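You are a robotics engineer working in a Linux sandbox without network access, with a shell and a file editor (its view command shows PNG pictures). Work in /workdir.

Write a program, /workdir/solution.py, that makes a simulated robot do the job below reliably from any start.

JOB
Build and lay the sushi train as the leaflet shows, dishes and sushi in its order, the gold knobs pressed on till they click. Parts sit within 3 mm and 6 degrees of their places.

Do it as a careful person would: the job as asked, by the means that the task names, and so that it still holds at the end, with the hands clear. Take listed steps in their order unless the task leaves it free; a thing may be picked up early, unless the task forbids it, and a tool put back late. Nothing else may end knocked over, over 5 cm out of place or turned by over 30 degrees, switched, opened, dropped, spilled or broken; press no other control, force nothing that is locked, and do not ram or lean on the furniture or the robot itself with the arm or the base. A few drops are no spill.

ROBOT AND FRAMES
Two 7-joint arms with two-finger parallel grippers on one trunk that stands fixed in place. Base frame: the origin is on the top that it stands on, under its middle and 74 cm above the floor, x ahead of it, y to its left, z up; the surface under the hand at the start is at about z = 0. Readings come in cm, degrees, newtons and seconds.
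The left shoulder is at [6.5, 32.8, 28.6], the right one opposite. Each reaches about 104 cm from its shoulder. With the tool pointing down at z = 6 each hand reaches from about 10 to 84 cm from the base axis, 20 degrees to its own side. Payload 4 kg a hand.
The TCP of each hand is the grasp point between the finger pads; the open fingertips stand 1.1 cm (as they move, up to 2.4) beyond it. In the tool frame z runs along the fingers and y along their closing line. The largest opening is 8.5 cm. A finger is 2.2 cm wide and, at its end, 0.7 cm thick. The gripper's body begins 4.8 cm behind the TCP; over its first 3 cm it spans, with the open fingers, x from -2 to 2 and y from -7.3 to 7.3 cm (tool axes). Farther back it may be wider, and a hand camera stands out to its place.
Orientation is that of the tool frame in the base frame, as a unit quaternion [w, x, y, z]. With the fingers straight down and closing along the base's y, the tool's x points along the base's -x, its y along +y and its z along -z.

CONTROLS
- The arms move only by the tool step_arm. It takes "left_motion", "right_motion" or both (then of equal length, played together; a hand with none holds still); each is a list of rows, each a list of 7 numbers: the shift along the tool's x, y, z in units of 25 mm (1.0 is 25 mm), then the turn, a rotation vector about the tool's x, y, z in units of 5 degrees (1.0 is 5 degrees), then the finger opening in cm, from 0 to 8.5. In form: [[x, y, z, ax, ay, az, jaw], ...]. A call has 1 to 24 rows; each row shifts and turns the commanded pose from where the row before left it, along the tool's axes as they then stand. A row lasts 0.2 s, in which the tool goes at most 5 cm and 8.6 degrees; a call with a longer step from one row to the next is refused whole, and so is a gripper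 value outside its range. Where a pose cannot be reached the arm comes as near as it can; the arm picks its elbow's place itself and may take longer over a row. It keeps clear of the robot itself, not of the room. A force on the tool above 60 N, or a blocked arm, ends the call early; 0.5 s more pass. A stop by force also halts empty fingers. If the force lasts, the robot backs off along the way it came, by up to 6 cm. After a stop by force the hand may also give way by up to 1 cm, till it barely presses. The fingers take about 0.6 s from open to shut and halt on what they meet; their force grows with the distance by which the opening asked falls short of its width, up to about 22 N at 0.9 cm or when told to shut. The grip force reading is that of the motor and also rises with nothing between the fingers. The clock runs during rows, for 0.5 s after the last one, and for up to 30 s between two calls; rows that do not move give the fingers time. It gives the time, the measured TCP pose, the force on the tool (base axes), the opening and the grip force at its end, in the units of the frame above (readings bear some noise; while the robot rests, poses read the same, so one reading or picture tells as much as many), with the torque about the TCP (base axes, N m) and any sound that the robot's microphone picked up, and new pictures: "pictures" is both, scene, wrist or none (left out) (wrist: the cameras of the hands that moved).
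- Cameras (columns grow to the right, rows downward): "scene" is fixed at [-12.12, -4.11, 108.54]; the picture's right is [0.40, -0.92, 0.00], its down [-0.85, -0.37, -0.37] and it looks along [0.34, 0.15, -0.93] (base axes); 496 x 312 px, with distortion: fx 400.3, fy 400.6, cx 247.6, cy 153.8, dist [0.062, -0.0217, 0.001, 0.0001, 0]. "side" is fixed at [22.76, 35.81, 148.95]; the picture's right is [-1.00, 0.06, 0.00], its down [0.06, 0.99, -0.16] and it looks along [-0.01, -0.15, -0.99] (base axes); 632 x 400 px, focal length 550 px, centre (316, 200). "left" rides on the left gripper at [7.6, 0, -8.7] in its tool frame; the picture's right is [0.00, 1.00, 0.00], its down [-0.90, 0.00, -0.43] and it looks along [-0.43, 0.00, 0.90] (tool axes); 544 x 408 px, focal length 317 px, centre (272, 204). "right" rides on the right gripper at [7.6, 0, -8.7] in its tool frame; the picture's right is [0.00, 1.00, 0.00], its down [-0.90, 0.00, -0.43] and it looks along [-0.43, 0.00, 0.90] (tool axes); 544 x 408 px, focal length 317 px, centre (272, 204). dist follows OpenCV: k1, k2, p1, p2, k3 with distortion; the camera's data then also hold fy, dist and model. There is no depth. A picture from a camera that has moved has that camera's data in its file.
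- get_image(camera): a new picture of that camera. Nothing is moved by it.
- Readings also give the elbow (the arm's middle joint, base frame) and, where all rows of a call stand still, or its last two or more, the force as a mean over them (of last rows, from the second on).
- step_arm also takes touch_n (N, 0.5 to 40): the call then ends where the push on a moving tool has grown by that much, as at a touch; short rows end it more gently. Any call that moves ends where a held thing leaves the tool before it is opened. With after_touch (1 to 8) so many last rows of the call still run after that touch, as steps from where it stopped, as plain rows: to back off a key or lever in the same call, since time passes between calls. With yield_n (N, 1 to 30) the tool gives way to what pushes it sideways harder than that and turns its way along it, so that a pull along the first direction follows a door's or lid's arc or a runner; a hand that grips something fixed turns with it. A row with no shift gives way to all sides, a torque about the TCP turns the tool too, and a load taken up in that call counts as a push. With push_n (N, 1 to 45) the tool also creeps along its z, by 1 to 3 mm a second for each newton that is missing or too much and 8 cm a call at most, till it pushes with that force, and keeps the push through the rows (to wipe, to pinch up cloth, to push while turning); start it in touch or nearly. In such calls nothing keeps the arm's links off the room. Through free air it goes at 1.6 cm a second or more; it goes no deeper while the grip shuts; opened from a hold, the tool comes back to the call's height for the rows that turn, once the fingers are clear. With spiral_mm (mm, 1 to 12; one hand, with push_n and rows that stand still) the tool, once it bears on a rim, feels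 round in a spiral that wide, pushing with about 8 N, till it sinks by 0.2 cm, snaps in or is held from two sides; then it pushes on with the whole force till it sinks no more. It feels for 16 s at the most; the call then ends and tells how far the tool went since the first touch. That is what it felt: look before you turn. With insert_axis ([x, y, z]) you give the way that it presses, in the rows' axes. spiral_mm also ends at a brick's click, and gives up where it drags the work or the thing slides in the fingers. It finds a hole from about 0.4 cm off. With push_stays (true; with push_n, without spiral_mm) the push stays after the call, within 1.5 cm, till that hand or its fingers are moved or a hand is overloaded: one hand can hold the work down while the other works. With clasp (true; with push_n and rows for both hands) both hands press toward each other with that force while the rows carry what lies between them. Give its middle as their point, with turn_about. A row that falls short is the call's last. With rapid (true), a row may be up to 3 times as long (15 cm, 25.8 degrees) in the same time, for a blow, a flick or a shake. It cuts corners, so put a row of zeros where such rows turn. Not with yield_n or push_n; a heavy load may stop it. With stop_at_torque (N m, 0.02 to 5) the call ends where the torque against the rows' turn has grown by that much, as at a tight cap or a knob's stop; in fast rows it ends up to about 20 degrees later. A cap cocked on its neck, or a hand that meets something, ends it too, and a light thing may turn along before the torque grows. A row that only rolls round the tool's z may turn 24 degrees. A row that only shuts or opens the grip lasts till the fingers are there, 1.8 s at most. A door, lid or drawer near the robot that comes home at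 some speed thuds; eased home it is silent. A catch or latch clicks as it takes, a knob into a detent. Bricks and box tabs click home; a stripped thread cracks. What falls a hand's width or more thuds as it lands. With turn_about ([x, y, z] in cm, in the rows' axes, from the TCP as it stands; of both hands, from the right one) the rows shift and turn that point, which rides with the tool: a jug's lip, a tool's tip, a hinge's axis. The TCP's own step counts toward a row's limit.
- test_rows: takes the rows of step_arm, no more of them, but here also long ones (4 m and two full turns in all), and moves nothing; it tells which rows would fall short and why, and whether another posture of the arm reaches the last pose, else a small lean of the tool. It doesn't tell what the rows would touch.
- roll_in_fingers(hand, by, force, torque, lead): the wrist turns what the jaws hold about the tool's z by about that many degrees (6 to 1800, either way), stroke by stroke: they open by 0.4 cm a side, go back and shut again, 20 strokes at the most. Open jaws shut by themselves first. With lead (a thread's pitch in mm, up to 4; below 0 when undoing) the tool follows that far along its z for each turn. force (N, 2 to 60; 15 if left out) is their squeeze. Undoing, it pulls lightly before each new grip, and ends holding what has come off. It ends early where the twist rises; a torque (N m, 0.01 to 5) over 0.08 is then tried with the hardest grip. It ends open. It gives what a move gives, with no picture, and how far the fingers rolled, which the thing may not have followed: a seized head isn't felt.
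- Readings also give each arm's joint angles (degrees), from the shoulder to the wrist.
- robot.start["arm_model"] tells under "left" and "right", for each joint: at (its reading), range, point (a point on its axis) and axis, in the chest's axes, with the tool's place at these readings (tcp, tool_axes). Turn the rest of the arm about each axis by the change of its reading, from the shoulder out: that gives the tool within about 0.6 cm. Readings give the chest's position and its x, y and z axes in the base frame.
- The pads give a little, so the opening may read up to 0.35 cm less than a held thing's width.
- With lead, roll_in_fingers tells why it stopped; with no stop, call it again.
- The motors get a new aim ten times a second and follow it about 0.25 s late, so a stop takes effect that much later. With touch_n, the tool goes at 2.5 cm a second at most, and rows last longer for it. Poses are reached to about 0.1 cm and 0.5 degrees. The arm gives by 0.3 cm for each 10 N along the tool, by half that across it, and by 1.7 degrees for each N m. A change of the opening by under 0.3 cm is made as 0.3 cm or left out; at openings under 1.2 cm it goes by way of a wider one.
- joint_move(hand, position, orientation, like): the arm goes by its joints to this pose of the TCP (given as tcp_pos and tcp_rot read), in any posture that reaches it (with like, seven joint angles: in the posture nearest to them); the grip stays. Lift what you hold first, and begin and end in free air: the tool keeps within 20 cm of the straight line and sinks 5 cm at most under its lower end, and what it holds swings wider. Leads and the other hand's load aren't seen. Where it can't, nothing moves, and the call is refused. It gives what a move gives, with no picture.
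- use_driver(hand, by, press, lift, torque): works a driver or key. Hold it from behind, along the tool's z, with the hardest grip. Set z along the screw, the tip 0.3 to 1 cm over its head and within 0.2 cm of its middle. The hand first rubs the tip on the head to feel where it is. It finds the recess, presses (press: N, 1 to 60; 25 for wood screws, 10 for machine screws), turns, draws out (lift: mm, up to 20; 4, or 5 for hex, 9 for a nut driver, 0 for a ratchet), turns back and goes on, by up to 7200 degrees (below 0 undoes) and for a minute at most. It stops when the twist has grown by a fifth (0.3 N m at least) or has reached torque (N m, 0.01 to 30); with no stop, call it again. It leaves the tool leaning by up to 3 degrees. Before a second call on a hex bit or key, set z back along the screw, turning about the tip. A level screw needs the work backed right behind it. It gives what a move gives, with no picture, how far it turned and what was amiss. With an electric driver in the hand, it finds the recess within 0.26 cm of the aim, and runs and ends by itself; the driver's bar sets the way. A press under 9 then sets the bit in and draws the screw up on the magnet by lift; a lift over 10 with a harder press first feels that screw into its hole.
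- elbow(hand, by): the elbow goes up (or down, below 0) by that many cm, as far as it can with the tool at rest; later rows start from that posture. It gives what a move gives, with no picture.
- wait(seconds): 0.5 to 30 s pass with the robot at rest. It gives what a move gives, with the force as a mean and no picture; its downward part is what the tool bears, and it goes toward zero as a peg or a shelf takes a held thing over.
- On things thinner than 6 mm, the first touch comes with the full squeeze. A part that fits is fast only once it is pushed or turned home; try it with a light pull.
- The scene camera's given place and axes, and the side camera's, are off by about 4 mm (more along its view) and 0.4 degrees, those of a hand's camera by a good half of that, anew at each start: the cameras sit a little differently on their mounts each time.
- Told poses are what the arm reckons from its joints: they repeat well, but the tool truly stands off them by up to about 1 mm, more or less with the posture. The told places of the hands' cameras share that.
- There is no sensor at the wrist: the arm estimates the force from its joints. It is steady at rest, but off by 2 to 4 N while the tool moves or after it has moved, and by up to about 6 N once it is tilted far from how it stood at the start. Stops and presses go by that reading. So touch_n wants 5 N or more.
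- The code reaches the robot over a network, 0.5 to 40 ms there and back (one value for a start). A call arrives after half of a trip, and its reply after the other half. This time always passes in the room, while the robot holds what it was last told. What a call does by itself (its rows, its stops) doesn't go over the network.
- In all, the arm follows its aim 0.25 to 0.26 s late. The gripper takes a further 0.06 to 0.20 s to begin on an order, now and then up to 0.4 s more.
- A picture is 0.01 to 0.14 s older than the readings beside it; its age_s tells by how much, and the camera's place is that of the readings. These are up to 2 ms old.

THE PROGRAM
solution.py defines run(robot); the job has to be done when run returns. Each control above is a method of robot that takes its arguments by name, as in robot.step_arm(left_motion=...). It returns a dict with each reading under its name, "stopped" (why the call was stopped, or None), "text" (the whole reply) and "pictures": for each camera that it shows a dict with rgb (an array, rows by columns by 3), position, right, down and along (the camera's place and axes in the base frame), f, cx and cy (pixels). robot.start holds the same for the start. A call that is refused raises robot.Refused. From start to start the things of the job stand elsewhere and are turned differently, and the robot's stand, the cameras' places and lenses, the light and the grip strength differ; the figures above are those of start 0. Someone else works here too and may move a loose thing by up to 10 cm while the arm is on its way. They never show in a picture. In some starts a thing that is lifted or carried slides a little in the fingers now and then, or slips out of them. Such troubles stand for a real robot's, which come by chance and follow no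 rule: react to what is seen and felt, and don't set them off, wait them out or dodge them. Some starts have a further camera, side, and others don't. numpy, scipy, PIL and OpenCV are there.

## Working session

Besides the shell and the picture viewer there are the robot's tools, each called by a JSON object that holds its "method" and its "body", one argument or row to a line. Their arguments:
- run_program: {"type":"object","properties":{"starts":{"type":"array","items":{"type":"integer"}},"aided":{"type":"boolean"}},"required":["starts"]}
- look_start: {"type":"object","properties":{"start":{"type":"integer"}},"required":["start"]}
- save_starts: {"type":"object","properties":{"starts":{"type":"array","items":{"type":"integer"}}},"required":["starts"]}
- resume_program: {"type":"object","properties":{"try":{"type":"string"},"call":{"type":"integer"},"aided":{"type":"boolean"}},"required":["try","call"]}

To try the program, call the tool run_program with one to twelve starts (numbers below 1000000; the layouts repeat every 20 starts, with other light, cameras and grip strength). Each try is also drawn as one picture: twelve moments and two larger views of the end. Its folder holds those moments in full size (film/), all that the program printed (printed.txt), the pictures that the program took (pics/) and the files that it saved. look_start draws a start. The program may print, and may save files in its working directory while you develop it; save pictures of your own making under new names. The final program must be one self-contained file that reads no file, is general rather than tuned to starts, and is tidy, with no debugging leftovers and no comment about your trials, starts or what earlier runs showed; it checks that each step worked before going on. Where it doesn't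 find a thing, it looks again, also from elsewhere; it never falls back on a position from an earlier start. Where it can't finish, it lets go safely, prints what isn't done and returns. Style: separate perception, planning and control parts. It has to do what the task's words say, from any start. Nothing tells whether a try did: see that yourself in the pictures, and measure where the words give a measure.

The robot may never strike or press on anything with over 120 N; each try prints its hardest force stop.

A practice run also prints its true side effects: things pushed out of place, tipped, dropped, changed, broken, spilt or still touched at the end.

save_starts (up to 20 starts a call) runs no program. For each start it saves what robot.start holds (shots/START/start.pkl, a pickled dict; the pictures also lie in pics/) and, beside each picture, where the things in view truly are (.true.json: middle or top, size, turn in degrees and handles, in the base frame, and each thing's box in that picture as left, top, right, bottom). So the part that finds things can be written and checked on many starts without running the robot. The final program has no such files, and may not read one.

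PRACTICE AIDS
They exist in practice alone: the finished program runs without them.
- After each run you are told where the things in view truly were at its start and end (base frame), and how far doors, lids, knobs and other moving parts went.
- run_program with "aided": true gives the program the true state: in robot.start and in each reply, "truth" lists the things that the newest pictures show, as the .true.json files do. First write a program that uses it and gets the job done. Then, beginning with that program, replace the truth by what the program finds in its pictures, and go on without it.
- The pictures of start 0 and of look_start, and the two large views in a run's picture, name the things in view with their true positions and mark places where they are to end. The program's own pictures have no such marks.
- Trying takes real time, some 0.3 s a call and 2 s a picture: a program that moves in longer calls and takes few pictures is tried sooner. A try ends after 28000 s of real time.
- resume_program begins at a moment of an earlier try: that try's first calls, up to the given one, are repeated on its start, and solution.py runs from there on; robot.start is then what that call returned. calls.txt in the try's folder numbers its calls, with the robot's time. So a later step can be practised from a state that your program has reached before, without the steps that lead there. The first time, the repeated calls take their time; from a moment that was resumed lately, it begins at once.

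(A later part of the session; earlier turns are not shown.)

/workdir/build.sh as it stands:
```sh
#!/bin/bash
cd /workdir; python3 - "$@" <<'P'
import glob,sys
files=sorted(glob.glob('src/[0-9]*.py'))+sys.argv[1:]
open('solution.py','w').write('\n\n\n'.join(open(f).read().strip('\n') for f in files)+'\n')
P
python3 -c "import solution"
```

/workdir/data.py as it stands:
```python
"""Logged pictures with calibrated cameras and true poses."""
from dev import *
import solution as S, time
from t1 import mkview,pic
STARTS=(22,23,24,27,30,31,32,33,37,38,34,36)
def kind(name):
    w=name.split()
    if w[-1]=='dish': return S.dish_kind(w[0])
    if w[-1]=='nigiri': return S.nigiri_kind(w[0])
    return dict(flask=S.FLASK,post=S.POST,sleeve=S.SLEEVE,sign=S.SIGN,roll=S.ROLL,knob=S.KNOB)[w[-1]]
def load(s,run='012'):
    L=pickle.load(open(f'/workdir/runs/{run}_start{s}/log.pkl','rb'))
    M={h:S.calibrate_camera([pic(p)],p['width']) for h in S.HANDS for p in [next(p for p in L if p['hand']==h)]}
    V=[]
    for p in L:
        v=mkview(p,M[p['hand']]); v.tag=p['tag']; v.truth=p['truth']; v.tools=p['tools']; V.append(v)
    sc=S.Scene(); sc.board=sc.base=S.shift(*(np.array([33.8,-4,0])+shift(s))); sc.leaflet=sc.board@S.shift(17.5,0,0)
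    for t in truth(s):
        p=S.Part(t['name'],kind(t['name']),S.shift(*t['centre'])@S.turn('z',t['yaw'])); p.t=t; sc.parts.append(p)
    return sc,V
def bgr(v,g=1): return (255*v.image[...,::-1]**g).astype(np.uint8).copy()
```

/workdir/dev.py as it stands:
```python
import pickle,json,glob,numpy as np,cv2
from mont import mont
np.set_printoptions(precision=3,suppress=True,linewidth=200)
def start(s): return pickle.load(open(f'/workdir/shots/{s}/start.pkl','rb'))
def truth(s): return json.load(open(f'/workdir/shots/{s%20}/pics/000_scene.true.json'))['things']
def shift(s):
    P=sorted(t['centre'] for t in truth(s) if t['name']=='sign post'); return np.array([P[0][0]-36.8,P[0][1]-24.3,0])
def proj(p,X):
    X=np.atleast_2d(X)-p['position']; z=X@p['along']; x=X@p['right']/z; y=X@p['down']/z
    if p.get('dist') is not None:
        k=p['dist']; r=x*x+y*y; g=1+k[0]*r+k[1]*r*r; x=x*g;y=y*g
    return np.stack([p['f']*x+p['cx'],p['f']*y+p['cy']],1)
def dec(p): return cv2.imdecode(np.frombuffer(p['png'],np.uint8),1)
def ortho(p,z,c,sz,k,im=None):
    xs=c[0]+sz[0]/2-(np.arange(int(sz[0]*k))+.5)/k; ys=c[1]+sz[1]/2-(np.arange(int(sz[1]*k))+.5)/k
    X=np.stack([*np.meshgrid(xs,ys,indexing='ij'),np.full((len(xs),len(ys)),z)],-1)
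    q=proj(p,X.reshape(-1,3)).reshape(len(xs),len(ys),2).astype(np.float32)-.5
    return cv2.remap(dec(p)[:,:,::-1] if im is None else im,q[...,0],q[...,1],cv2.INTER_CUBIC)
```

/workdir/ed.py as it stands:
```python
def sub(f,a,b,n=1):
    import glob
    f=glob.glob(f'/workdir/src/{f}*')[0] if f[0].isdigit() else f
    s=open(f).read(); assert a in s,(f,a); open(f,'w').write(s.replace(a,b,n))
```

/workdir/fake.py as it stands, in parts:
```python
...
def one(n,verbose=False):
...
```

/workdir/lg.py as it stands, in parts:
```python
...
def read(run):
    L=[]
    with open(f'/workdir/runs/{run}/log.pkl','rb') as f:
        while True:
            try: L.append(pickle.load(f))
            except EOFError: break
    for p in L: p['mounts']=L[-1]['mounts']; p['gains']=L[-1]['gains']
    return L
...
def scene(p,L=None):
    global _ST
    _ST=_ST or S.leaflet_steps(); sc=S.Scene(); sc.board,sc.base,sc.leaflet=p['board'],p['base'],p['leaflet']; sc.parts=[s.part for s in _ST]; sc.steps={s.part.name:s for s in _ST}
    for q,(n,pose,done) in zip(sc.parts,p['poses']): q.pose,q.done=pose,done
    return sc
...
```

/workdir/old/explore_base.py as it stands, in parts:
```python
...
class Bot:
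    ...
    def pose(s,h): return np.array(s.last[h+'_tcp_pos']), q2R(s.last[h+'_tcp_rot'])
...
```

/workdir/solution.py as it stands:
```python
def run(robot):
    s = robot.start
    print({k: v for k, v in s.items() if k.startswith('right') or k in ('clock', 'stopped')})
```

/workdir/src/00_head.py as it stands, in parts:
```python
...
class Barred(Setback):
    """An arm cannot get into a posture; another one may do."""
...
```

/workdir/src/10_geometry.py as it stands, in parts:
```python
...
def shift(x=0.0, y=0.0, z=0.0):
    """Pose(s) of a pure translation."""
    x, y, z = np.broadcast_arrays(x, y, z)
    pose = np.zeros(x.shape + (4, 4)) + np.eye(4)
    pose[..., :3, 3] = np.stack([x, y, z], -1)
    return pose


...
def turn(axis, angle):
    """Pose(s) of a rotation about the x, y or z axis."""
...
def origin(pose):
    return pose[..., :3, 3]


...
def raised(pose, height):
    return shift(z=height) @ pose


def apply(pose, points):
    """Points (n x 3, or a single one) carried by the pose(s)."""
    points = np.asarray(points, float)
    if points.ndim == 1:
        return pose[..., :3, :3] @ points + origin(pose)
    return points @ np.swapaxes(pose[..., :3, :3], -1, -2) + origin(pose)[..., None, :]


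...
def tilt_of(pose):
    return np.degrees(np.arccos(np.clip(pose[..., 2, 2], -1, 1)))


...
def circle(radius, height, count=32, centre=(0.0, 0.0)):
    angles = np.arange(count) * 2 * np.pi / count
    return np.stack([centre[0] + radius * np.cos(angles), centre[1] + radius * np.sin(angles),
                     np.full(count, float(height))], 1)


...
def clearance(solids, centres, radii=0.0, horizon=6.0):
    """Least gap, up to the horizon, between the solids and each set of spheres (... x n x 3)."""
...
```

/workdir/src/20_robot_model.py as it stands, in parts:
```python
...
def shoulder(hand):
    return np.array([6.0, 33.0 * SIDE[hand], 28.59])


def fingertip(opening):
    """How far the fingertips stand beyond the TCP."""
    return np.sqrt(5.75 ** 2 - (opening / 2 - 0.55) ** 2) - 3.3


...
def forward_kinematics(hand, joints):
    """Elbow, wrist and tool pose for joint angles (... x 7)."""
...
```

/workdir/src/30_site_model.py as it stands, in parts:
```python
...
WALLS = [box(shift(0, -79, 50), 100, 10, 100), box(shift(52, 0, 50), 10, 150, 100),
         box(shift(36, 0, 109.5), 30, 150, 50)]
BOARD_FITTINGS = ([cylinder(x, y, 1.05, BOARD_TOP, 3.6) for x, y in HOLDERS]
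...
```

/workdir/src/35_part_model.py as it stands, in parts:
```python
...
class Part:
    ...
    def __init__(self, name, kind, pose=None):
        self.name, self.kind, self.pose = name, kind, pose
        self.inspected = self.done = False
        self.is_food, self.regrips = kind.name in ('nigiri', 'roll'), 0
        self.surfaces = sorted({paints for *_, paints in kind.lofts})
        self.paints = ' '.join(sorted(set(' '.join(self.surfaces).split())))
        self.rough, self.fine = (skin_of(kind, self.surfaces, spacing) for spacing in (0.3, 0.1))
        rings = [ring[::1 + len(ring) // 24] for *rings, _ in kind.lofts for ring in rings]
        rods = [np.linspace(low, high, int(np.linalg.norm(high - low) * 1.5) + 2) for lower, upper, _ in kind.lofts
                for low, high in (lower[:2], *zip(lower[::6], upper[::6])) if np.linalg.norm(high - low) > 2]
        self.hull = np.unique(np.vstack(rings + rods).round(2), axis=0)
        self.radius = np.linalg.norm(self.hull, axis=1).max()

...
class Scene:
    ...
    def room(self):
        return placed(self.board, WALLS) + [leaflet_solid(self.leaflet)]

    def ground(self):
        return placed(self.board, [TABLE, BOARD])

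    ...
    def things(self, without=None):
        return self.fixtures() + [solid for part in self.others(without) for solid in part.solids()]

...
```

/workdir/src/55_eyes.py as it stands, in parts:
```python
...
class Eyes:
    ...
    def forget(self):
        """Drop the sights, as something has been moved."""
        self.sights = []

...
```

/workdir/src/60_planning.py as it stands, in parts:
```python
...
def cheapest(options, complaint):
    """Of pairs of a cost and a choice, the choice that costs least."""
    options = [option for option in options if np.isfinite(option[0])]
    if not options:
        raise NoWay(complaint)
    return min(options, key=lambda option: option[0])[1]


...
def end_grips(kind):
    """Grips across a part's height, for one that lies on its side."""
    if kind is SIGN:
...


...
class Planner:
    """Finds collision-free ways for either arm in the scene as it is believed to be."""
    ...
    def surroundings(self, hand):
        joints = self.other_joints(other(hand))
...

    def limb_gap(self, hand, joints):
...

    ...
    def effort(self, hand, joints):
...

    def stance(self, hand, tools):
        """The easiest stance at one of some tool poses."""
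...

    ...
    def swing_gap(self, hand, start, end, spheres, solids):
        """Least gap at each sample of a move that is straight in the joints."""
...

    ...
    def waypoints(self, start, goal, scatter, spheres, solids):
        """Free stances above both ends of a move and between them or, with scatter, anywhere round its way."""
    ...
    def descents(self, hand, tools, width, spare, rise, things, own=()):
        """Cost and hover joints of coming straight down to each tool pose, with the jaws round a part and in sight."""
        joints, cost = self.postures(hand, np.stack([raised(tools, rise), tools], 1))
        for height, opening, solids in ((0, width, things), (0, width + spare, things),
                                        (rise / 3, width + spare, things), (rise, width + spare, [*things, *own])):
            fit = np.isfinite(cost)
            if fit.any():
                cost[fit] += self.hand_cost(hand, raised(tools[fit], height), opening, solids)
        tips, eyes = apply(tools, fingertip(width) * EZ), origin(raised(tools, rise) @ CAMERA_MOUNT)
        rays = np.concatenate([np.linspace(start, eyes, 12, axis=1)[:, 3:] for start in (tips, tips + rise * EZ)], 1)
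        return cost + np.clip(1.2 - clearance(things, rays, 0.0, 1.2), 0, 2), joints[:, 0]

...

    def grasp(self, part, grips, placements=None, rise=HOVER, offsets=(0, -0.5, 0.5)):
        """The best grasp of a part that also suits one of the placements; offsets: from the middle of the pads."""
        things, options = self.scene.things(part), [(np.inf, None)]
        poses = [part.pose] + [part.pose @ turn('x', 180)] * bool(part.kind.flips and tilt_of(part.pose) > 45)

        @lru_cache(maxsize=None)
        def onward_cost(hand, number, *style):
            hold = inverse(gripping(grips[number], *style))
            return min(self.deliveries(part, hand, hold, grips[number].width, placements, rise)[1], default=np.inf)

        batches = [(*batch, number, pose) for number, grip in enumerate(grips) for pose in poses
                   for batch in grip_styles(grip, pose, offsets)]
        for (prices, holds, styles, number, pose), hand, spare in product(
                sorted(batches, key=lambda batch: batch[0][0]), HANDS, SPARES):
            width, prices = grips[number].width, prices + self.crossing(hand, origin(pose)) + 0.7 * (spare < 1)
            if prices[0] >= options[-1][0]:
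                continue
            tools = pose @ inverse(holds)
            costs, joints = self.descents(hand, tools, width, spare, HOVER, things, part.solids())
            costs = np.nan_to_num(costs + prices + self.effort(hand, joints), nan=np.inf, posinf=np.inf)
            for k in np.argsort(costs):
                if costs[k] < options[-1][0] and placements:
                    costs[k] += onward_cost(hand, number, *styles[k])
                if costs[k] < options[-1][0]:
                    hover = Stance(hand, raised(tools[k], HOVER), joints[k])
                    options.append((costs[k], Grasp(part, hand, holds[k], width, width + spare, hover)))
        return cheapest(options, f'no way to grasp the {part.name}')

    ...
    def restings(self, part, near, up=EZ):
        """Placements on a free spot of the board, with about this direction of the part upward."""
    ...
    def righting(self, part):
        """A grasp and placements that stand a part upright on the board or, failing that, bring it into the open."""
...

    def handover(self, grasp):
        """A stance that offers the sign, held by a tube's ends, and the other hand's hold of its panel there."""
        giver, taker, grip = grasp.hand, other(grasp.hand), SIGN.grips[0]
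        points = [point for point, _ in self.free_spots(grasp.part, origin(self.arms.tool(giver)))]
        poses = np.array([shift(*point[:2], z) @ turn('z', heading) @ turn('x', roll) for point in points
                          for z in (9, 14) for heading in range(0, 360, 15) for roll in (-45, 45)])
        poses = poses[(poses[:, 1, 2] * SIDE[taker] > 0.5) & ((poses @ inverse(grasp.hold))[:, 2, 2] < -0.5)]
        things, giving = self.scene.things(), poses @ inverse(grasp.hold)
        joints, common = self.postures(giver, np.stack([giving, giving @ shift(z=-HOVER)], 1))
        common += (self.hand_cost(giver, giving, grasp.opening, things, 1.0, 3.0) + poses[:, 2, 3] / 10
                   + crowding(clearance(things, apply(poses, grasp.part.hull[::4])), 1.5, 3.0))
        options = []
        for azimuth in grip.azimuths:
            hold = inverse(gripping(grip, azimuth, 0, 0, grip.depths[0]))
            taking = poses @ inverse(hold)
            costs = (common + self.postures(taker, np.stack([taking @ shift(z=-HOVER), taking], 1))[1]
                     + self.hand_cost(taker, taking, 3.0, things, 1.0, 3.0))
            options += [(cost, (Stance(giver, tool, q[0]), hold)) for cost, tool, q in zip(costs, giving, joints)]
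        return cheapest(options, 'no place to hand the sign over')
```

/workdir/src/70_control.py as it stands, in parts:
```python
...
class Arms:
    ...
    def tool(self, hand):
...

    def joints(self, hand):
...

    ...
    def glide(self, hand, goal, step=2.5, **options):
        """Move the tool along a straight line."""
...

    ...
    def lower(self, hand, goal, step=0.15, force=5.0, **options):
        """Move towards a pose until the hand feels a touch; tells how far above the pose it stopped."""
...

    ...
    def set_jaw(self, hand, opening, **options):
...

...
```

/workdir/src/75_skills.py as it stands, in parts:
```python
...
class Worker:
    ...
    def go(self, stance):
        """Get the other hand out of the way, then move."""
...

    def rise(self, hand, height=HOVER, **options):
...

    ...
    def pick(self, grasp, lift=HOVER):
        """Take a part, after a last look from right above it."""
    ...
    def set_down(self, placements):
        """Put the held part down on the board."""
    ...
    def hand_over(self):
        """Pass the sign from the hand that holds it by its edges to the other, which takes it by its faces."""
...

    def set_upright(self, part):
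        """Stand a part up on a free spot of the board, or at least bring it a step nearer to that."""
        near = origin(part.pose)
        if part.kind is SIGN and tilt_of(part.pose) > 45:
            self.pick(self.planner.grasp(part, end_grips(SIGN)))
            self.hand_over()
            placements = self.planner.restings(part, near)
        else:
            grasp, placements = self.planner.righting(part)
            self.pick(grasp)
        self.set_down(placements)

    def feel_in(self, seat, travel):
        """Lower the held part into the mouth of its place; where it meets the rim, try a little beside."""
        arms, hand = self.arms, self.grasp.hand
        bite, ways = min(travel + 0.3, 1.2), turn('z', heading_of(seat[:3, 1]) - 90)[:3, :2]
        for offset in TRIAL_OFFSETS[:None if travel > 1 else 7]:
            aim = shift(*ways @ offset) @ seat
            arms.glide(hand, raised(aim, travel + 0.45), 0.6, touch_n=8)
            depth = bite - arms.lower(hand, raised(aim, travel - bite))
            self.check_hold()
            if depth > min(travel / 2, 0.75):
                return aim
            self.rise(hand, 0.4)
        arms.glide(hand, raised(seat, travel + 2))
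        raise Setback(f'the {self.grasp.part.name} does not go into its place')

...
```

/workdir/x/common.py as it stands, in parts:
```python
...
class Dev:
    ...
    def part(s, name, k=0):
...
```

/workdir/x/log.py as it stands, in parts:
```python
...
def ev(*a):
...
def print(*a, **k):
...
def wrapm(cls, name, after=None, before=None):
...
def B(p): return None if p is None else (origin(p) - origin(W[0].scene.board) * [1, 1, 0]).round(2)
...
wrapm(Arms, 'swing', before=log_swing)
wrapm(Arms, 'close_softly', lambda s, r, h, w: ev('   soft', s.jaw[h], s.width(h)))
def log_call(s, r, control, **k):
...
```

{"method": "resume_program", "body": {
  "try": "014_start37",
  "call": 412,
  "aided": true
}}

```text
start 37: the program ran to its end; ended at 906 s after 0 calls; force stops 0; side effects: train seaweed broken; picture: runs/029_start37/film.png
truly, at the start (base frame, cm): mini soy flask middle [11.9, 20.0, 1.8], turned 149.0 degrees; sign post middle [31.8, 35.5, 7.1], turned -90.0 degrees; red post sleeve middle [25.5, 38.9, 3.2], turned 29.0 degrees; sign post middle [31.8, 29.3, 7.1], turned -90.0 degrees; red post sleeve middle [28.8, 42.8, 0.9], turned -166.0 degrees; slip-on sushi sign middle [25.1, 32.6, 4.0], turned -180.0 degrees; red footed dish middle [39.8, -33.8, 2.4], turned -18.0 degrees; egg nigiri middle [26.8, -39.2, 0.6], turned 1.0 degrees; blue footed dish middle [15.0, -35.5, 2.4], turned 142.0 degrees; carrot nigiri middle [42.4, 3.9, 2.5], turned -82.0 degrees; white footed dish middle [41.6, -20.2, 2.4], turned 51.0 degrees; seaweed roll middle [45.9, -26.7, 0.9], turned -90.0 degrees; green footed dish middle [19.2, -28.2, 2.4], turned 154.0 degrees; beetroot nigiri middle [38.8, -4.5, 2.5], turned 172.0 degrees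; black footed dish middle [13.1, -14.9, 1.7], turned -58.0 degrees; cucumber nigiri middle [41.2, -39.5, 0.8], turned 156.0 degrees
truly, at the end (base frame, cm): mini soy flask middle [28.7, 1.0, 7.5], turned 149.0 degrees; sign post middle [28.8, -6.8, 11.1], turned 141.0 degrees; red post sleeve middle [28.8, 8.8, 9.0], turned -120.0 degrees; sign post middle [28.8, 8.8, 11.1], turned -164.0 degrees; red post sleeve middle [28.8, -6.8, 9.0], turned 18.0 degrees; slip-on sushi sign middle [28.8, 1.0, 12.8], turned 90.0 degrees; red footed dish middle [28.9, 13.7, 6.9], turned 148.0 degrees; egg nigiri middle [28.7, 13.6, 7.8], turned 90.0 degrees; blue footed dish middle [23.6, 7.0, 6.9], turned -53.0 degrees; carrot nigiri middle [23.6, 7.2, 7.8], turned -91.0 degrees; white footed dish middle [23.5, 1.1, 6.9], turned -175.0 degrees; seaweed roll middle [45.9, -26.6, 0.9], turned -89.0 degrees; green footed dish middle [23.6, -4.9, 6.9], turned 168.0 degrees; beetroot nigiri middle [38.8, -4.5, 2.5], turned 172.0 degrees; black footed dish middle [28.8, -12.0, 7.0], turned -75.0 degrees; cucumber nigiri middle [41.2, -39.5, 0.8], turned 156.0 degrees
{'stopped': None, 'clock': 906.4, 'right_tcp_pos': [40.03, -24.78, 9.79], 'right_tcp_rot': [-0.242, -0.664, 0.665, -0.24], 'right_contact_force': [0.7, 0.8, -0.3], 'right_torque': [0.17, 0.05, -0.03], 'right_grip_width': 1.44, 'right_gripper_force': 0.0, 'right_joint angles': [55.3, 42.6, 23.8, 107.9, 19.2, 57.5, -138.0], 'right_elbow': [22.79, -9.81, 59.43]}
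```

```bash
cd /workdir && export OMP_NUM_THREADS=1 OPENBLAS_NUM_THREADS=1 && ./build.sh && python3 - <<'E'
from lg import *
L=read('014_start37')
for k in range(109,116):
    p=L[k]; s=S.Solid(*p['solids'][-6]); sh=S.shoulder(p['hand']); el=2*S.origin(s.pose)-sh
    print(k,p['clock'],p['hand'],p['tag'][:1],S.origin(p['tool']),round(180-S.tilt_of(p['tool'])),'elbow',el)
import glob
E=[]
for d in sorted(glob.glob('runs/014*')):
    for p in read(d[5:]):
        if p['board'] is None: continue
        s=S.Solid(*p['solids'][-6]); el=2*S.origin(s.pose)-S.shoulder(p['hand']); E.append([el[0]-p['board'][0,3],el[1],el[2],int(d[-2:])])
E=np.array(E); g=np.hypot(np.maximum(8.2-E[:,0],0),np.maximum(61.5-E[:,2],0)); o=np.argsort(g)[:12]; print(np.c_[E[o],g[o]].round(1))
E
```

```text
109 860.6 right ['inspect'] [ 44.77 -25.77   7.79] 5 elbow [ 24.197 -20.772  64.507]
110 866.0 right ['inspect'] [ 45.23 -27.46   7.86] 17 elbow [ 25.169 -33.1    66.05 ]
111 884.5 right ['pick'] [ 47.5  -26.88   7.88] 30 elbow [ 40.728 -39.499  51.447]
112 890.9 right ['pick'] [ 47.35 -26.76   2.87] 30 elbow [ 42.383 -39.219  48.798]
113 893.6 right ['set_upright'] [ 47.33 -26.78   7.81] 30 elbow [ 40.717 -39.56   51.447]
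114 911.5 right ['carry'] [ 40.   -24.72   9.75] 40 elbow [22.215 -9.583 59.565]
115 926.3 right ['pick'] [ 39.94 -26.1    9.92] 0 elbow [ 21.021 -21.844  66.282]
[[  1.4 -45.7  56.   27.    8.7]
 [  1.3 -45.7  56.1  27.    8.7]
 [  3.5 -45.8  53.6  27.    9.2]
 [ -0.  -46.7  57.   22.    9.4]
 [ -1.3 -48.3  61.2  37.    9.5]
 [ -1.4  40.   60.5  22.    9.6]
 [ -1.8  32.5  65.   37.   10. ]
 [ 11.7 -39.6  51.4  37.   10.1]
 [ 11.7 -39.5  51.4  37.   10.1]
 [ -2.  -30.3  61.7  22.   10.2]
 [ -1.8 -53.7  58.4  37.   10.4]
 [ -2.4 -44.8  59.9  22.   10.7]]
```

View /workdir/runs/029_start37/film.png

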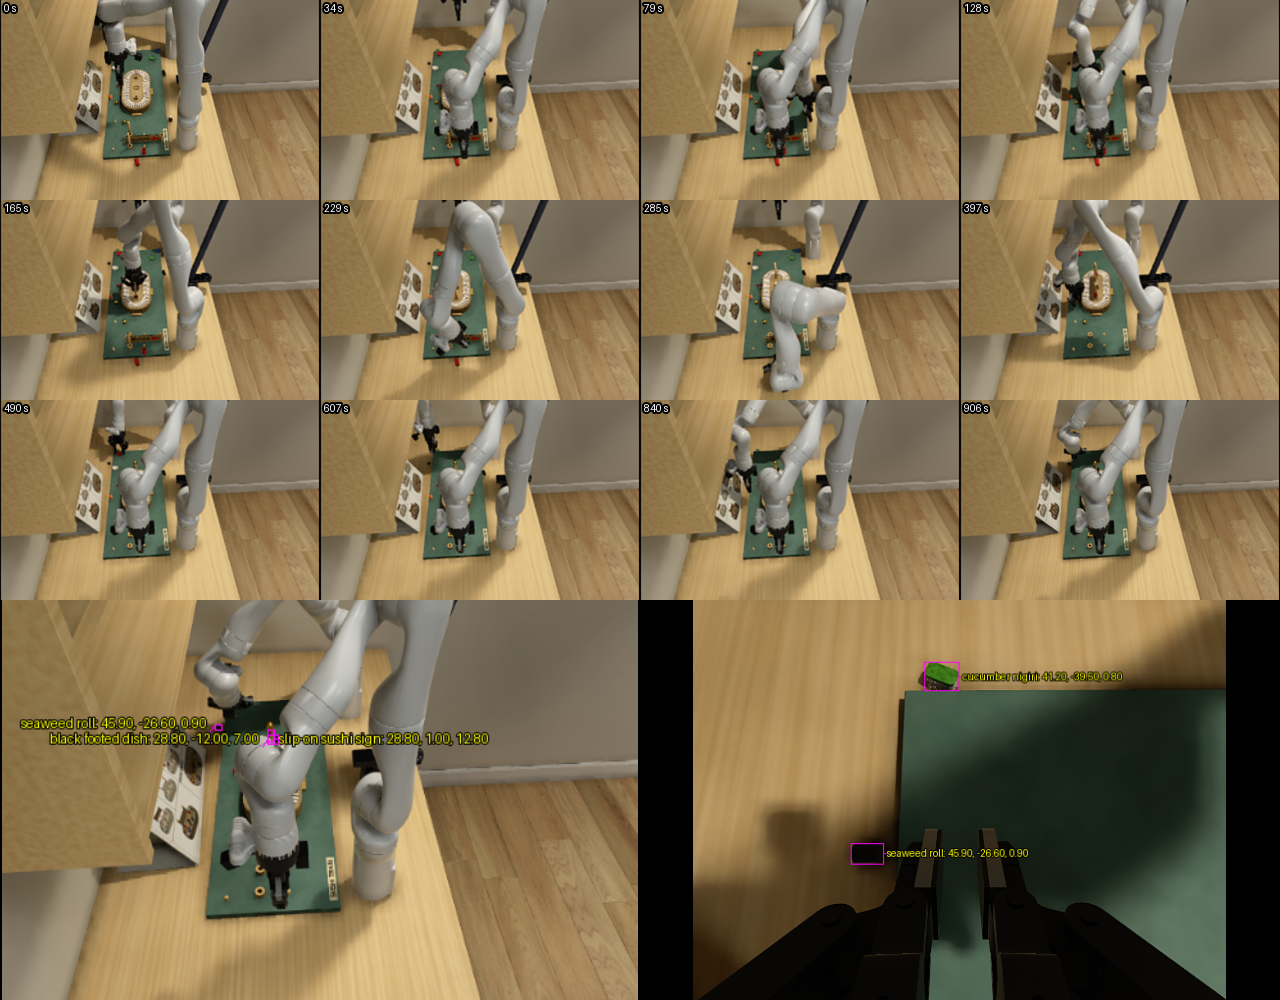

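```bash
cd /workdir && export OMP_NUM_THREADS=1 OPENBLAS_NUM_THREADS=1 && ./build.sh && sed -i 's/box(shift(36, 0, 109.5)/box(shift(38.2, 0, 111.5)/' solution.py && python3 fake.py 16 8 | cut -c1-200; ./build.sh && sed -i 's/return cost + np.clip(1.2 - clearance(things, rays/return cost + 0 * np.clip(1.2 - clearance(things, rays/' solution.py && python3 fake.py 16 8 | cut -c1-200; ./build.sh
```

```text
16 cpu15 clock558 left slee:l20>20 red dish:r10>10 black dis:l10>10
8 cpu18 clock573 left knob:l10>10 red dish:r10>10 blue dish:r20>20 black dis:r10>10
16 cpu20 clock593 left slee:l20>20 red dish:r10>10 black dis:l10>10
8 cpu24 clock589 left slee:l20>20 sign:l10>10 left knob:l10>10 red dish:r10>10 blue dish:r20>20 black dis:r10>10
```

```bash
cd /workdir && export OMP_NUM_THREADS=1 OPENBLAS_NUM_THREADS=1 && cat > /tmp/d.py <<'E'
import sys; sys.path.insert(0,'/workdir')
from fake import *
r=S.Planner.route
def route(s,goal,sp):
    try: return r(s,goal,sp)
    except S.Barred:
        h=goal.hand; so=s.scene.things()+s.scene.ground()+s.surroundings(h); q=s.arms.joints(h); st=S.Stance(h,s.arms.tool(h),q)
        P=lambda *a:print(*a,file=sys.stderr)
        P('start',q,S.origin(st.tool),S.forward_kinematics(h,q)[:2],s.limb_gap(h,q[None]),s.swing_gap(h,q,q,sp,so)[0]); P('goal',goal.joints,S.origin(goal.tool),s.swing_gap(h,goal.joints,goal.joints,sp,so)[0])
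        for sc in(0,12,25):
            W=s.waypoints(st,goal,sc,sp,so); P(sc,len(W),np.sort([s.swing_gap(h,q,w.joints,sp,so).min() for w in W])[-4:],np.sort([s.swing_gap(h,goal.joints,w.joints,sp,so).min() for w in W])[-4:])
        os._exit(0)
S.Planner.route=route
print(one(17))
E
python3 /tmp/d.py
```

```text
start [-30.917  58.286 -17.667  92.649 -23.61   78.715 150.088] [ 40.64 -27.45   9.02] (array([ 36.711, -51.392,  50.711]), array([ 54.038, -50.663,  24.498])) [3.789] 2.0
goal [ 51.247  34.665  55.873 122.36  -41.943  44.784  76.795] [ 39.8   -26.      9.942] 2.0
0 18 [2. 2. 2. 2.] [2. 2. 2. 2.]
12 45 [2. 2. 2. 2.] [2. 2. 2. 2.]
25 31 [-0.258 -0.157  0.585  1.142] [2. 2. 2. 2.]
```

```bash
cd /workdir && export OMP_NUM_THREADS=1 OPENBLAS_NUM_THREADS=1 && python3 - <<'E'
from ed import sub
sub('70','''        self.refused = {hand: [] for hand in HANDS}
''','''        self.refused, self.trail = ({hand: [] for hand in HANDS} for _ in range(2))
''')
sub('70','''            raise Barred(f'the {stance.hand} arm did not get there: {stopped}')
''','''            raise Barred(f'the {stance.hand} arm did not get there: {stopped}')
        self.trail[stance.hand].append(stance)
''')
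sub('60','''        """Free stances above both ends of a move and between them or, with scatter, anywhere round its way."""
''','''        """Free stances above a move's ends, between them and on the way so far or, with scatter, anywhere round it."""
''')
sub('60','''            joints = joints[np.isfinite(cost), 0]
''','''            joints = np.vstack([stance.joints for stance in self.arms.trail[hand][-8:]] + [joints[np.isfinite(cost), 0]])
''')
E
./build.sh; python3 fake.py 17 4 | cut -c1-420; sed -n '/sign/,$p' runs/014_start24/events.txt | sed -n '1p;40,48p' | cut -c1-200
```

```text
17 cpu44 clock816 soy flask:r10>10 left slee:l20>20 right sle:l22>60@[11. 27.] right sle:l10>10 sign:l10>10 red dish:r10>10 blue dish:r40>40 green dis:l10>10 black dis:l24>20@[-11. -21.] black dis:l10>10 egg sushi:r12>60@[ -1. -35.] egg sushi:r10>10 roll sush:r8>60@[ 11. -27.] beetroot :l0>0@[ 11. -21.] cucumber :r40n>40
4 cpu33 clock714 soy flask:l20>20 sign:l10n>10@[-1. 25.] sign:l10>10 red dish:r10>10 blue dish:r11>30@[ -7. -31.] blue dish:r10>10 green dis:r39>40@[-11. -35.] black dis:r10>10 egg sushi:r10>10 beetroot :r0n>0
  53.5 site [28.89 11.06 -0.  ] -0.48 [('sign', 90), ('blue dish', 28), ('green dish', 77)]
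 265.9 ## sign: no way to grasp the sign
 265.9 ## sign: no way to grasp the sign
 265.9 ## sign: no way to grasp the sign
 265.9 ## giving up: the sign could not be put in its place
 272.2 ## not done: sign, left knob, right knob, red dish, blue dish, white dish, green dish, black dish, egg sushi, carrot sushi, roll sushi, beetroot sushi, cucumber sushi
```

```bash
cd /workdir && export OMP_NUM_THREADS=1 OPENBLAS_NUM_THREADS=1 && grep "inspect sign" runs/014_start24/events.txt; python3 - <<'E'
from lg import *
L=read('014_start24'); p=L[-1]; print(len(L),[ (t['name'],t['centre'],t['yaw'],t['tilt']) for t in p['truth'] if 'sushi sign' in t['name']], S.origin(p['board']),S.origin(p['leaflet']))
E
python3 lg.py 014_start24 -1 -2
```

```text
 265.9 inspect sign [ 3.4  42.02  0.8 ] 90 #36
37 [('slip-on sushi sign', [32.3, 53.2, 0.8], 177.0, 90)] [28.894 11.062 -0.   ] [46.895 10.084 -0.   ]
```

View /workdir/v/m.png

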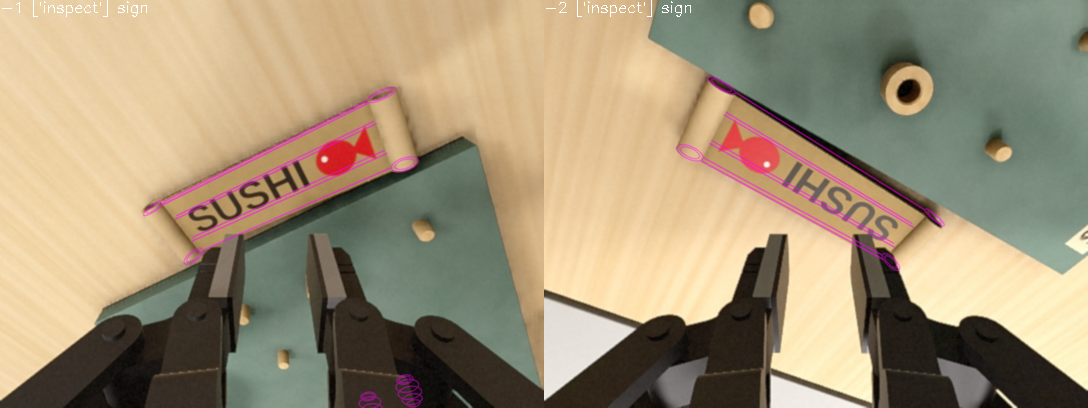

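```bash
cd /workdir && export OMP_NUM_THREADS=1 OPENBLAS_NUM_THREADS=1 && python3 - <<'E'
from ed import sub
sub('35','''        self.inspected = self.done = False
''','''        self.inspected = self.dragged = self.done = False
''')
sub('60','''    def handover(self, grasp):''','''    def dragging(self, part):
        """A stance with the shut fingers above a part that lies hemmed in, and a shift that draws it into the open."""
        points, ways, things = apply(part.pose, part.hull), circle(3, 0, 16), self.scene.things(part)
        solids = things + self.scene.room() + TRUNK + MOUNTS + self.scene.ground()[1:] * (points[:, 2].min() < 1)
        way = ways[sum(clearance(solids, points + share * ways[:, None]) / share for share in (0.3, 1)).argmax()]
        top = part.pose[2, 3] + 0.25 if part.kind is SIGN else points[:, 2].max()
        tools = shift(*part.pose[:2, 3], top + fingertip(0)) @ turn('z', np.arange(0, 360, 15)) @ DOWN
        options = []
        for hand in HANDS:
            costs, joints = self.descents(hand, tools, 0, 0, HOVER, things)
            costs += self.descents(hand, shift(*way) @ tools, 0, 0, HOVER, things)[0] + self.effort(hand, joints)
            options += [(cost, Stance(hand, raised(tool, HOVER), q)) for cost, tool, q in zip(costs, tools, joints)]
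        return cheapest(options, f'no way to get at the {part.name}'), way

    def handover(self, grasp):''')
s=open('/workdir/src/75_skills.py').read()
a=s.index('    def set_upright('); b=s.index('    def feel_in(')
s=s[:a]+'''    def draw_out(self, part):
        """Press lightly on a part with the shut fingers and draw it into the open."""
        arms, (stance, way) = self.arms, self.planner.dragging(part)
        hand, top = stance.hand, raised(stance.tool, -HOVER)
        arms.set_jaw(hand, 0)
        self.go(stance)
        arms.glide(hand, raised(top, 1.2), 1.0, touch_n=8)
        arms.lower(hand, raised(top, -0.5))
        arms.glide(hand, shift(*way) @ arms.tool(hand), 0.3, push_n=6)
        self.rise(hand)
        arms.set_jaw(hand, OPEN)
        part.pose, part.inspected, part.dragged = shift(*way) @ part.pose, False, True
        self.eyes.forget()

    def set_upright(self, part):
        """Stand a part up on a free spot of the board, or at least bring it a step nearer to that."""
        near, placements = origin(part.pose), None
        try:
            if part.kind is SIGN and tilt_of(part.pose) > 45:
                grasp = self.planner.grasp(part, end_grips(SIGN), spares=SPARES[:1 + part.dragged])
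            else:
                grasp, placements = self.planner.righting(part)
        except NoWay:
            return self.draw_out(part)
        self.pick(grasp)
        if placements is None:
            self.hand_over()
        self.set_down(placements or self.planner.restings(part, near))

'''+s[b:]
open('/workdir/src/75_skills.py','w').write(s)
sub('60','rise=HOVER, offsets=(0, -0.5, 0.5)):','rise=HOVER, offsets=(0, -0.5, 0.5), spares=SPARES):')
sub('60','HANDS, SPARES):','HANDS, spares):')
sub('60','''        """The best grasp of a part that also suits one of the placements; offsets: from the middle of the pads."""''','''        """The best grasp of a part that also suits one of the placements.

        offsets: from the middle of the pads; spares: how much wider than the part the jaws may come down.
        """''')
sub('x/log.py',"wrapm(Arms, 'close_softly'","wrapm(Worker, 'draw_out', lambda s, r, p: ev('drawn', p.name, B(p.pose)))\nwrapm(Worker, 'hand_over', lambda s, r: ev('handed over'))\nwrapm(Arms, 'close_softly'")
E
./build.sh; python3 fake.py 4 12| cut -c1-420; ./build.sh x/log.py
```

```text
multiprocessing.pool.RemoteTraceback: 
"""
Traceback (most recent call last):
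  File "/workdir/solution.py", line 2079, in set_upright
    grasp = self.planner.grasp(part, end_grips(SIGN), spares=SPARES[:1 + part.dragged])
  File "/workdir/solution.py", line 1644, in grasp
    return cheapest(options, f'no way to grasp the {part.name}')
  File "/workdir/solution.py", line 1374, in cheapest
    raise NoWay(complaint)
solution.NoWay: no way to grasp the sign

During handling of the above exception, another exception occurred:

Traceback (most recent call last):
  File "/workdir/fake.py", line 55, in one
    with contextlib.redirect_stdout(buf): S.run(m)
                                          ~~~~~^^^
  File "/workdir/solution.py", line 2312, in run
    carry_out(worker, step)
    ~~~~~~~~~^^^^^^^^^^^^^^
  File "/workdir/solution.py", line 2294, in carry_out
    advance(worker, step)
    ~~~~~~~^^^^^^^^^^^^^^
  File "/workdir/solution.py", line 2267, in advance
    worker.set_upright(part)
    ~~~~~~~~~~~~~~~~~~^^^^^^
  File "/workdir/solution.py", line 2083, in set_upright
    return self.draw_out(part)
           ~~~~~~~~~~~~~^^^^^^
  File "/workdir/solution.py", line 2062, in draw_out
    arms, (stance, way) = self.arms, self.planner.dragging(part)
                                     ~~~~~~~~~~~~~~~~~~~~~^^^^^^
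  File "/workdir/solution.py", line 1699, in dragging
    solids = things + self.scene.room() + TRUNK + MOUNTS + self.scene.ground()[1:] * (points[:, 2].min() < 1)
                                                           ~~~~~~~~~~~~~~~~~~~~~~~~^~~~~~~~~~~~~~~~~~~~~~~~~~
TypeError: can't multiply sequence by non-int of type 'numpy.bool'
"""

The above exception was the direct cause of the following exception:

Traceback (most recent call last):
  File "/workdir/fake.py", line 62, in <module>
    for r in P.imap(one,[int(a) for a in sys.argv[1:]] or range(20)): print(r.rstrip(),flush=True)
             ~~~~~~^^^^^^^^^^^^^^^^^^^^^^^^^^^^^^^^^^^^^^^^^^^^^^^^^
TypeError: can't multiply sequence by non-int of type 'numpy.bool'
```

{"method": "run_program", "body": {
  "starts": [24,32,33,27],
  "aided": true
}}

```text
start 24: the program crashed; ended at 262 s after 124 calls; force stops 0; side effects: none; picture: runs/030_start24/film.png
truly, at the start (base frame, cm): mini soy flask middle [20.5, 41.1, 3.5], turned -100.0 degrees; sign post middle [31.8, 45.5, 7.1], turned -90.0 degrees; red post sleeve middle [32.8, 34.6, 3.2], turned -75.0 degrees; sign post middle [31.8, 39.3, 7.1], turned -90.0 degrees; red post sleeve middle [30.6, 42.8, 3.2], turned -168.0 degrees; slip-on sushi sign middle [32.3, 53.2, 0.8], turned 177.0 degrees; red footed dish middle [32.6, -16.7, 2.4], turned -78.0 degrees; egg nigiri middle [27.7, -26.5, 2.5], turned 49.0 degrees; blue footed dish middle [12.5, -5.2, 1.1], turned 48.0 degrees; carrot nigiri middle [40.7, -4.7, 2.5], turned 25.0 degrees; white footed dish middle [27.8, -9.5, 2.4], turned -90.0 degrees; seaweed roll middle [42.3, -24.5, 2.5], turned -24.0 degrees; green footed dish middle [12.5, -24.8, 1.1], turned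 -1.0 degrees; beetroot nigiri middle [39.2, 5.5, 2.5], turned -14.0 degrees; black footed dish middle [21.8, -9.3, 2.4], turned -96.0 degrees; cucumber nigiri middle [38.2, -14.1, 2.5], turned 130.0 degrees
truly, at the end (base frame, cm): mini soy flask middle [28.8, 11.0, 7.5], turned -159.0 degrees; sign post middle [28.8, 3.2, 11.1], turned 120.0 degrees; red post sleeve middle [28.8, 18.7, 9.0], turned -90.0 degrees; sign post middle [28.8, 18.8, 11.1], turned -92.0 degrees; red post sleeve middle [28.8, 3.1, 9.0], turned 5.0 degrees; slip-on sushi sign middle [32.3, 53.2, 0.8], turned 177.0 degrees; red footed dish middle [32.6, -16.7, 2.4], turned -78.0 degrees; egg nigiri middle [27.7, -26.5, 2.5], turned 49.0 degrees; blue footed dish middle [12.5, -5.2, 1.1], turned 48.0 degrees; carrot nigiri middle [40.7, -4.7, 2.5], turned 25.0 degrees; white footed dish middle [27.8, -9.5, 2.4], turned -90.0 degrees; seaweed roll middle [42.3, -24.5, 2.5], turned -24.0 degrees; green footed dish middle [12.5, -24.8, 1.1], turned -1.0 degrees; beetroot nigiri middle [39.2, 5.5, 2.5], turned -14.0 degrees; black footed dish middle [21.8, -9.3, 2.4], turned -96.0 degrees; cucumber nigiri middle [38.2, -14.1, 2.5], turned 130.0 degrees
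soy flask: the soy flask is not where it was seen
Traceback (most recent call last):
  File "solution.py", line 2079, in set_upright
    grasp = self.planner.grasp(part, end_grips(SIGN), spares=SPARES[:1 + part.dragged])
  File "solution.py", line 1644, in grasp
    return cheapest(options, f'no way to grasp the {part.name}')
  File "solution.py", line 1374, in cheapest
    raise NoWay(complaint)
<run_path>.NoWay: no way to grasp the sign

During handling of the above exception, another exception occurred:

Traceback (most recent call last):
  File "solution.py", line 2385, in run
    _run(robot)
    ~~~~^^^^^^^
  File "solution.py", line 2312, in run
    carry_out(worker, step)
    ~~~~~~~~~^^^^^^^^^^^^^^
  File "solution.py", line 2382, in carry_out
    CUR[0] = step.part.name; _carry_out(worker, step)
                             ~~~~~~~~~~^^^^^^^^^^^^^^
  File "solution.py", line 2294, in carry_out
    advance(worker, step)
    ~~~~~~~^^^^^^^^^^^^^^
  File "solution.py", line 2267, in advance
    worker.set_upright(part)
    ~~~~~~~~~~~~~~~~~~^^^^^^
  File "solution.py", line 2083, in set_upright
    return self.draw_out(part)
           ~~~~~~~~~~~~~^^^^^^
  File "solution.py", line 2340, in g
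    r = f(s, *a, **k)
  File "solution.py", line 2062, in draw_out
    arms, (stance, way) = self.arms, self.planner.dragging(part)
                                     ~~~~~~~~~~~~~~~~~~~~~^^^^^^
  File "solution.py", line 1699, in dragging
    solids = things + self.scene.room() + TRUNK + MOUNTS + self.scene.ground()[1:] * (points[:, 2].min() < 1)
                                                           ~~~~~~~~~~~~~~~~~~~~~~~~^~~~~~~~~~~~~~~~~~~~~~~~~~
TypeError: can't multiply sequence by non-int of type 'numpy.bool'

start 32: the program ran to its end; ended at 944 s after 465 calls; force stops 0; side effects: none; picture: runs/030_start32/film.png
truly, at the start (base frame, cm): mini soy flask middle [24.9, 34.8, 3.5], turned -134.0 degrees; sign post middle [36.8, 30.5, 7.1], turned -90.0 degrees; red post sleeve middle [37.2, 36.1, 1.5], turned -179.0 degrees; sign post middle [36.8, 24.3, 7.1], turned -90.0 degrees; red post sleeve middle [33.8, 28.7, 3.2], turned -8.0 degrees; slip-on sushi sign middle [51.9, 25.1, 1.7], turned 34.0 degrees; red footed dish middle [44.5, -36.5, 2.4], turned -151.0 degrees; egg nigiri middle [28.2, -45.5, 0.6], turned 0.0 degrees; blue footed dish middle [20.0, -21.7, 2.4], turned -157.0 degrees; carrot nigiri middle [42.2, -21.9, 2.5], turned 167.0 degrees; white footed dish middle [32.8, -24.5, 2.4], turned -90.0 degrees; seaweed roll middle [46.5, -44.0, 0.8], turned 156.0 degrees; green footed dish middle [20.0, -38.5, 2.4], turned 50.0 degrees; beetroot nigiri middle [45.7, -6.0, 2.5], turned -53.0 degrees; black footed dish middle [19.9, -30.5, 2.4], turned 108.0 degrees; cucumber nigiri middle [44.0, -30.8, 2.5], turned 53.0 degrees
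truly, at the end (base frame, cm): mini soy flask middle [33.8, -4.1, 7.5], turned -134.0 degrees; sign post middle [33.9, 3.8, 11.1], turned -105.0 degrees; red post sleeve middle [33.8, -11.8, 9.0], turned 105.0 degrees; sign post middle [33.8, -11.8, 11.1], turned -104.0 degrees; red post sleeve middle [33.8, 3.8, 9.0], turned -5.0 degrees; slip-on sushi sign middle [33.8, -4.0, 12.8], turned 90.0 degrees; red footed dish middle [33.9, 8.6, 6.9], turned 149.0 degrees; egg nigiri middle [33.9, 8.6, 7.8], turned 90.0 degrees; blue footed dish middle [28.7, 2.0, 6.9], turned 53.0 degrees; carrot nigiri middle [28.6, 1.9, 7.8], turned -90.0 degrees; white footed dish middle [28.6, -4.0, 6.9], turned 30.0 degrees; seaweed roll middle [28.6, -4.1, 7.8], turned -129.0 degrees; green footed dish middle [28.6, -10.0, 6.9], turned -130.0 degrees; beetroot nigiri middle [28.6, -10.1, 7.8], turned -90.0 degrees; black footed dish middle [33.8, -16.7, 6.9], turned 78.0 degrees; cucumber nigiri middle [33.9, -16.6, 7.8], turned -90.0 degrees
sign: the left arm did not get there: stopped (left hand): the held thing left the tool; the commanded pose is now the measured one
sign: the sign has slipped out of the fingers
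trying another posture, as the right arm did not get there: joint_move was refused: it found no way there; nothing moved
the sushi train is built and laid

start 33: the program ran to its end; ended at 1261 s after 609 calls; force stops 1, the hardest at 60 N; side effects: none; picture: runs/030_start33/film.png
truly, at the start (base frame, cm): mini soy flask middle [14.0, 17.2, 0.9], turned -132.0 degrees; sign post middle [36.8, 30.5, 7.1], turned -90.0 degrees; red post sleeve middle [44.2, 36.2, 1.5], turned 144.0 degrees; sign post middle [36.8, 24.3, 7.1], turned -90.0 degrees; red post sleeve middle [38.1, 37.1, 0.9], turned -1.0 degrees; slip-on sushi sign middle [50.2, 23.6, 1.8], turned 28.0 degrees; red footed dish middle [42.9, -30.1, 2.4], turned 160.0 degrees; egg nigiri middle [31.6, -30.2, 2.5], turned -94.0 degrees; blue footed dish middle [22.4, 3.7, 2.4], turned 99.0 degrees; carrot nigiri middle [47.8, -20.2, 2.5], turned -93.0 degrees; white footed dish middle [29.4, -23.7, 2.4], turned 47.0 degrees; seaweed roll middle [37.3, -31.4, 2.5], turned 30.0 degrees; green footed dish middle [19.5, -26.9, 2.4], turned 107.0 degrees; beetroot nigiri middle [45.2, -14.7, 2.5], turned 24.0 degrees; black footed dish middle [16.7, -5.6, 0.7], turned 104.0 degrees; cucumber nigiri middle [45.8, -42.5, 2.5], turned -9.0 degrees
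truly, at the end (base frame, cm): mini soy flask middle [33.3, -3.4, 6.8], turned -116.0 degrees; sign post middle [33.8, 3.8, 11.1], turned -90.0 degrees; red post sleeve middle [33.8, -11.8, 9.0], turned 126.0 degrees; sign post middle [33.8, -11.8, 11.1], turned -162.0 degrees; red post sleeve middle [33.8, 3.8, 9.0], turned -105.0 degrees; slip-on sushi sign middle [33.8, -4.0, 12.8], turned 90.0 degrees; red footed dish middle [33.8, 8.7, 6.9], turned -4.0 degrees; blue footed dish middle [28.6, 1.9, 6.9], turned -127.0 degrees; white footed dish middle [28.5, -4.1, 6.9], turned -43.0 degrees; black footed dish middle [33.8, -16.7, 6.9], turned 59.0 degrees; gold post knob middle [33.8, -11.8, 16.4], turned 119.0 degrees; gold post knob middle [33.8, 3.8, 16.4], turned 17.0 degrees
soy flask: the soy flask is a little off from where it was seen
left sleeve: the left sleeve is not where it was seen
blue dish: the blue dish does not go into its place
the soy flask is not clearly seen in its place
the soy flask is not clearly seen in its place
the sushi train is built and laid

start 27: the program ran to its end; ended at 1194 s after 686 calls; force stops 0; side effects: none; picture: runs/030_start27/film.png
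truly, at the start (base frame, cm): mini soy flask middle [17.7, -4.4, 1.8], turned -116.0 degrees; sign post middle [36.8, 30.5, 7.1], turned -90.0 degrees; red post sleeve middle [32.1, 25.5, 3.2], turned -74.0 degrees; sign post middle [36.8, 24.3, 7.1], turned -90.0 degrees; red post sleeve middle [30.5, 36.7, 1.5], turned -41.0 degrees; slip-on sushi sign middle [47.2, 27.6, 4.0], turned 49.0 degrees; red footed dish middle [49.5, -33.4, 1.7], turned -67.0 degrees; egg nigiri middle [29.5, -40.9, 2.5], turned 114.0 degrees; blue footed dish middle [22.7, 8.4, 2.4], turned -179.0 degrees; carrot nigiri middle [45.5, -1.3, 2.5], turned 168.0 degrees; white footed dish middle [44.9, -11.3, 2.4], turned -170.0 degrees; seaweed roll middle [42.7, -40.5, 2.5], turned -96.0 degrees; green footed dish middle [18.1, -42.9, 1.7], turned 32.0 degrees; beetroot nigiri middle [36.0, -25.8, 2.5], turned 31.0 degrees; black footed dish middle [21.5, -21.2, 2.4], turned -118.0 degrees; cucumber nigiri middle [41.6, -31.5, 2.5], turned -30.0 degrees
truly, at the end (base frame, cm): mini soy flask middle [33.8, -4.1, 7.5], turned -87.0 degrees; sign post middle [33.8, 3.8, 11.1], turned -105.0 degrees; red post sleeve middle [33.8, 3.8, 9.0], turned -138.0 degrees; sign post middle [33.8, -11.8, 11.1], turned -106.0 degrees; red post sleeve middle [33.8, -11.8, 9.0], turned 90.0 degrees; slip-on sushi sign middle [33.8, -4.0, 12.8], turned 90.0 degrees; red footed dish middle [33.8, 8.7, 6.9], turned 150.0 degrees; egg nigiri middle [33.7, 8.7, 7.8], turned -89.0 degrees; blue footed dish middle [28.6, 2.0, 6.9], turned 61.0 degrees; carrot nigiri middle [28.5, 2.0, 7.8], turned -91.0 degrees; white footed dish middle [28.6, -4.0, 6.9], turned 10.0 degrees; seaweed roll middle [28.7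, -4.1, 7.8], turned 23.0 degrees; green footed dish middle [28.6, -9.9, 6.9], turned 159.0 degrees; beetroot nigiri middle [28.5, -9.9, 7.8], turned 90.0 degrees; black footed dish middle [33.7, -16.7, 6.9], turned 5.0 degrees; cucumber nigiri middle [33.8, -16.6, 7.8], turned 90.0 degrees
right sleeve: the right sleeve has slid in the fingers
black dish: the black dish does not go into its place
black dish: the black dish does not go into its place
black dish: the black dish does not go into its place
black dish: the black dish does not go into its place
black dish: the black dish does not go into its place
black dish: the black dish does not go into its place
egg sushi: the egg sushi has slid in the fingers
the sushi train is built and laid
```

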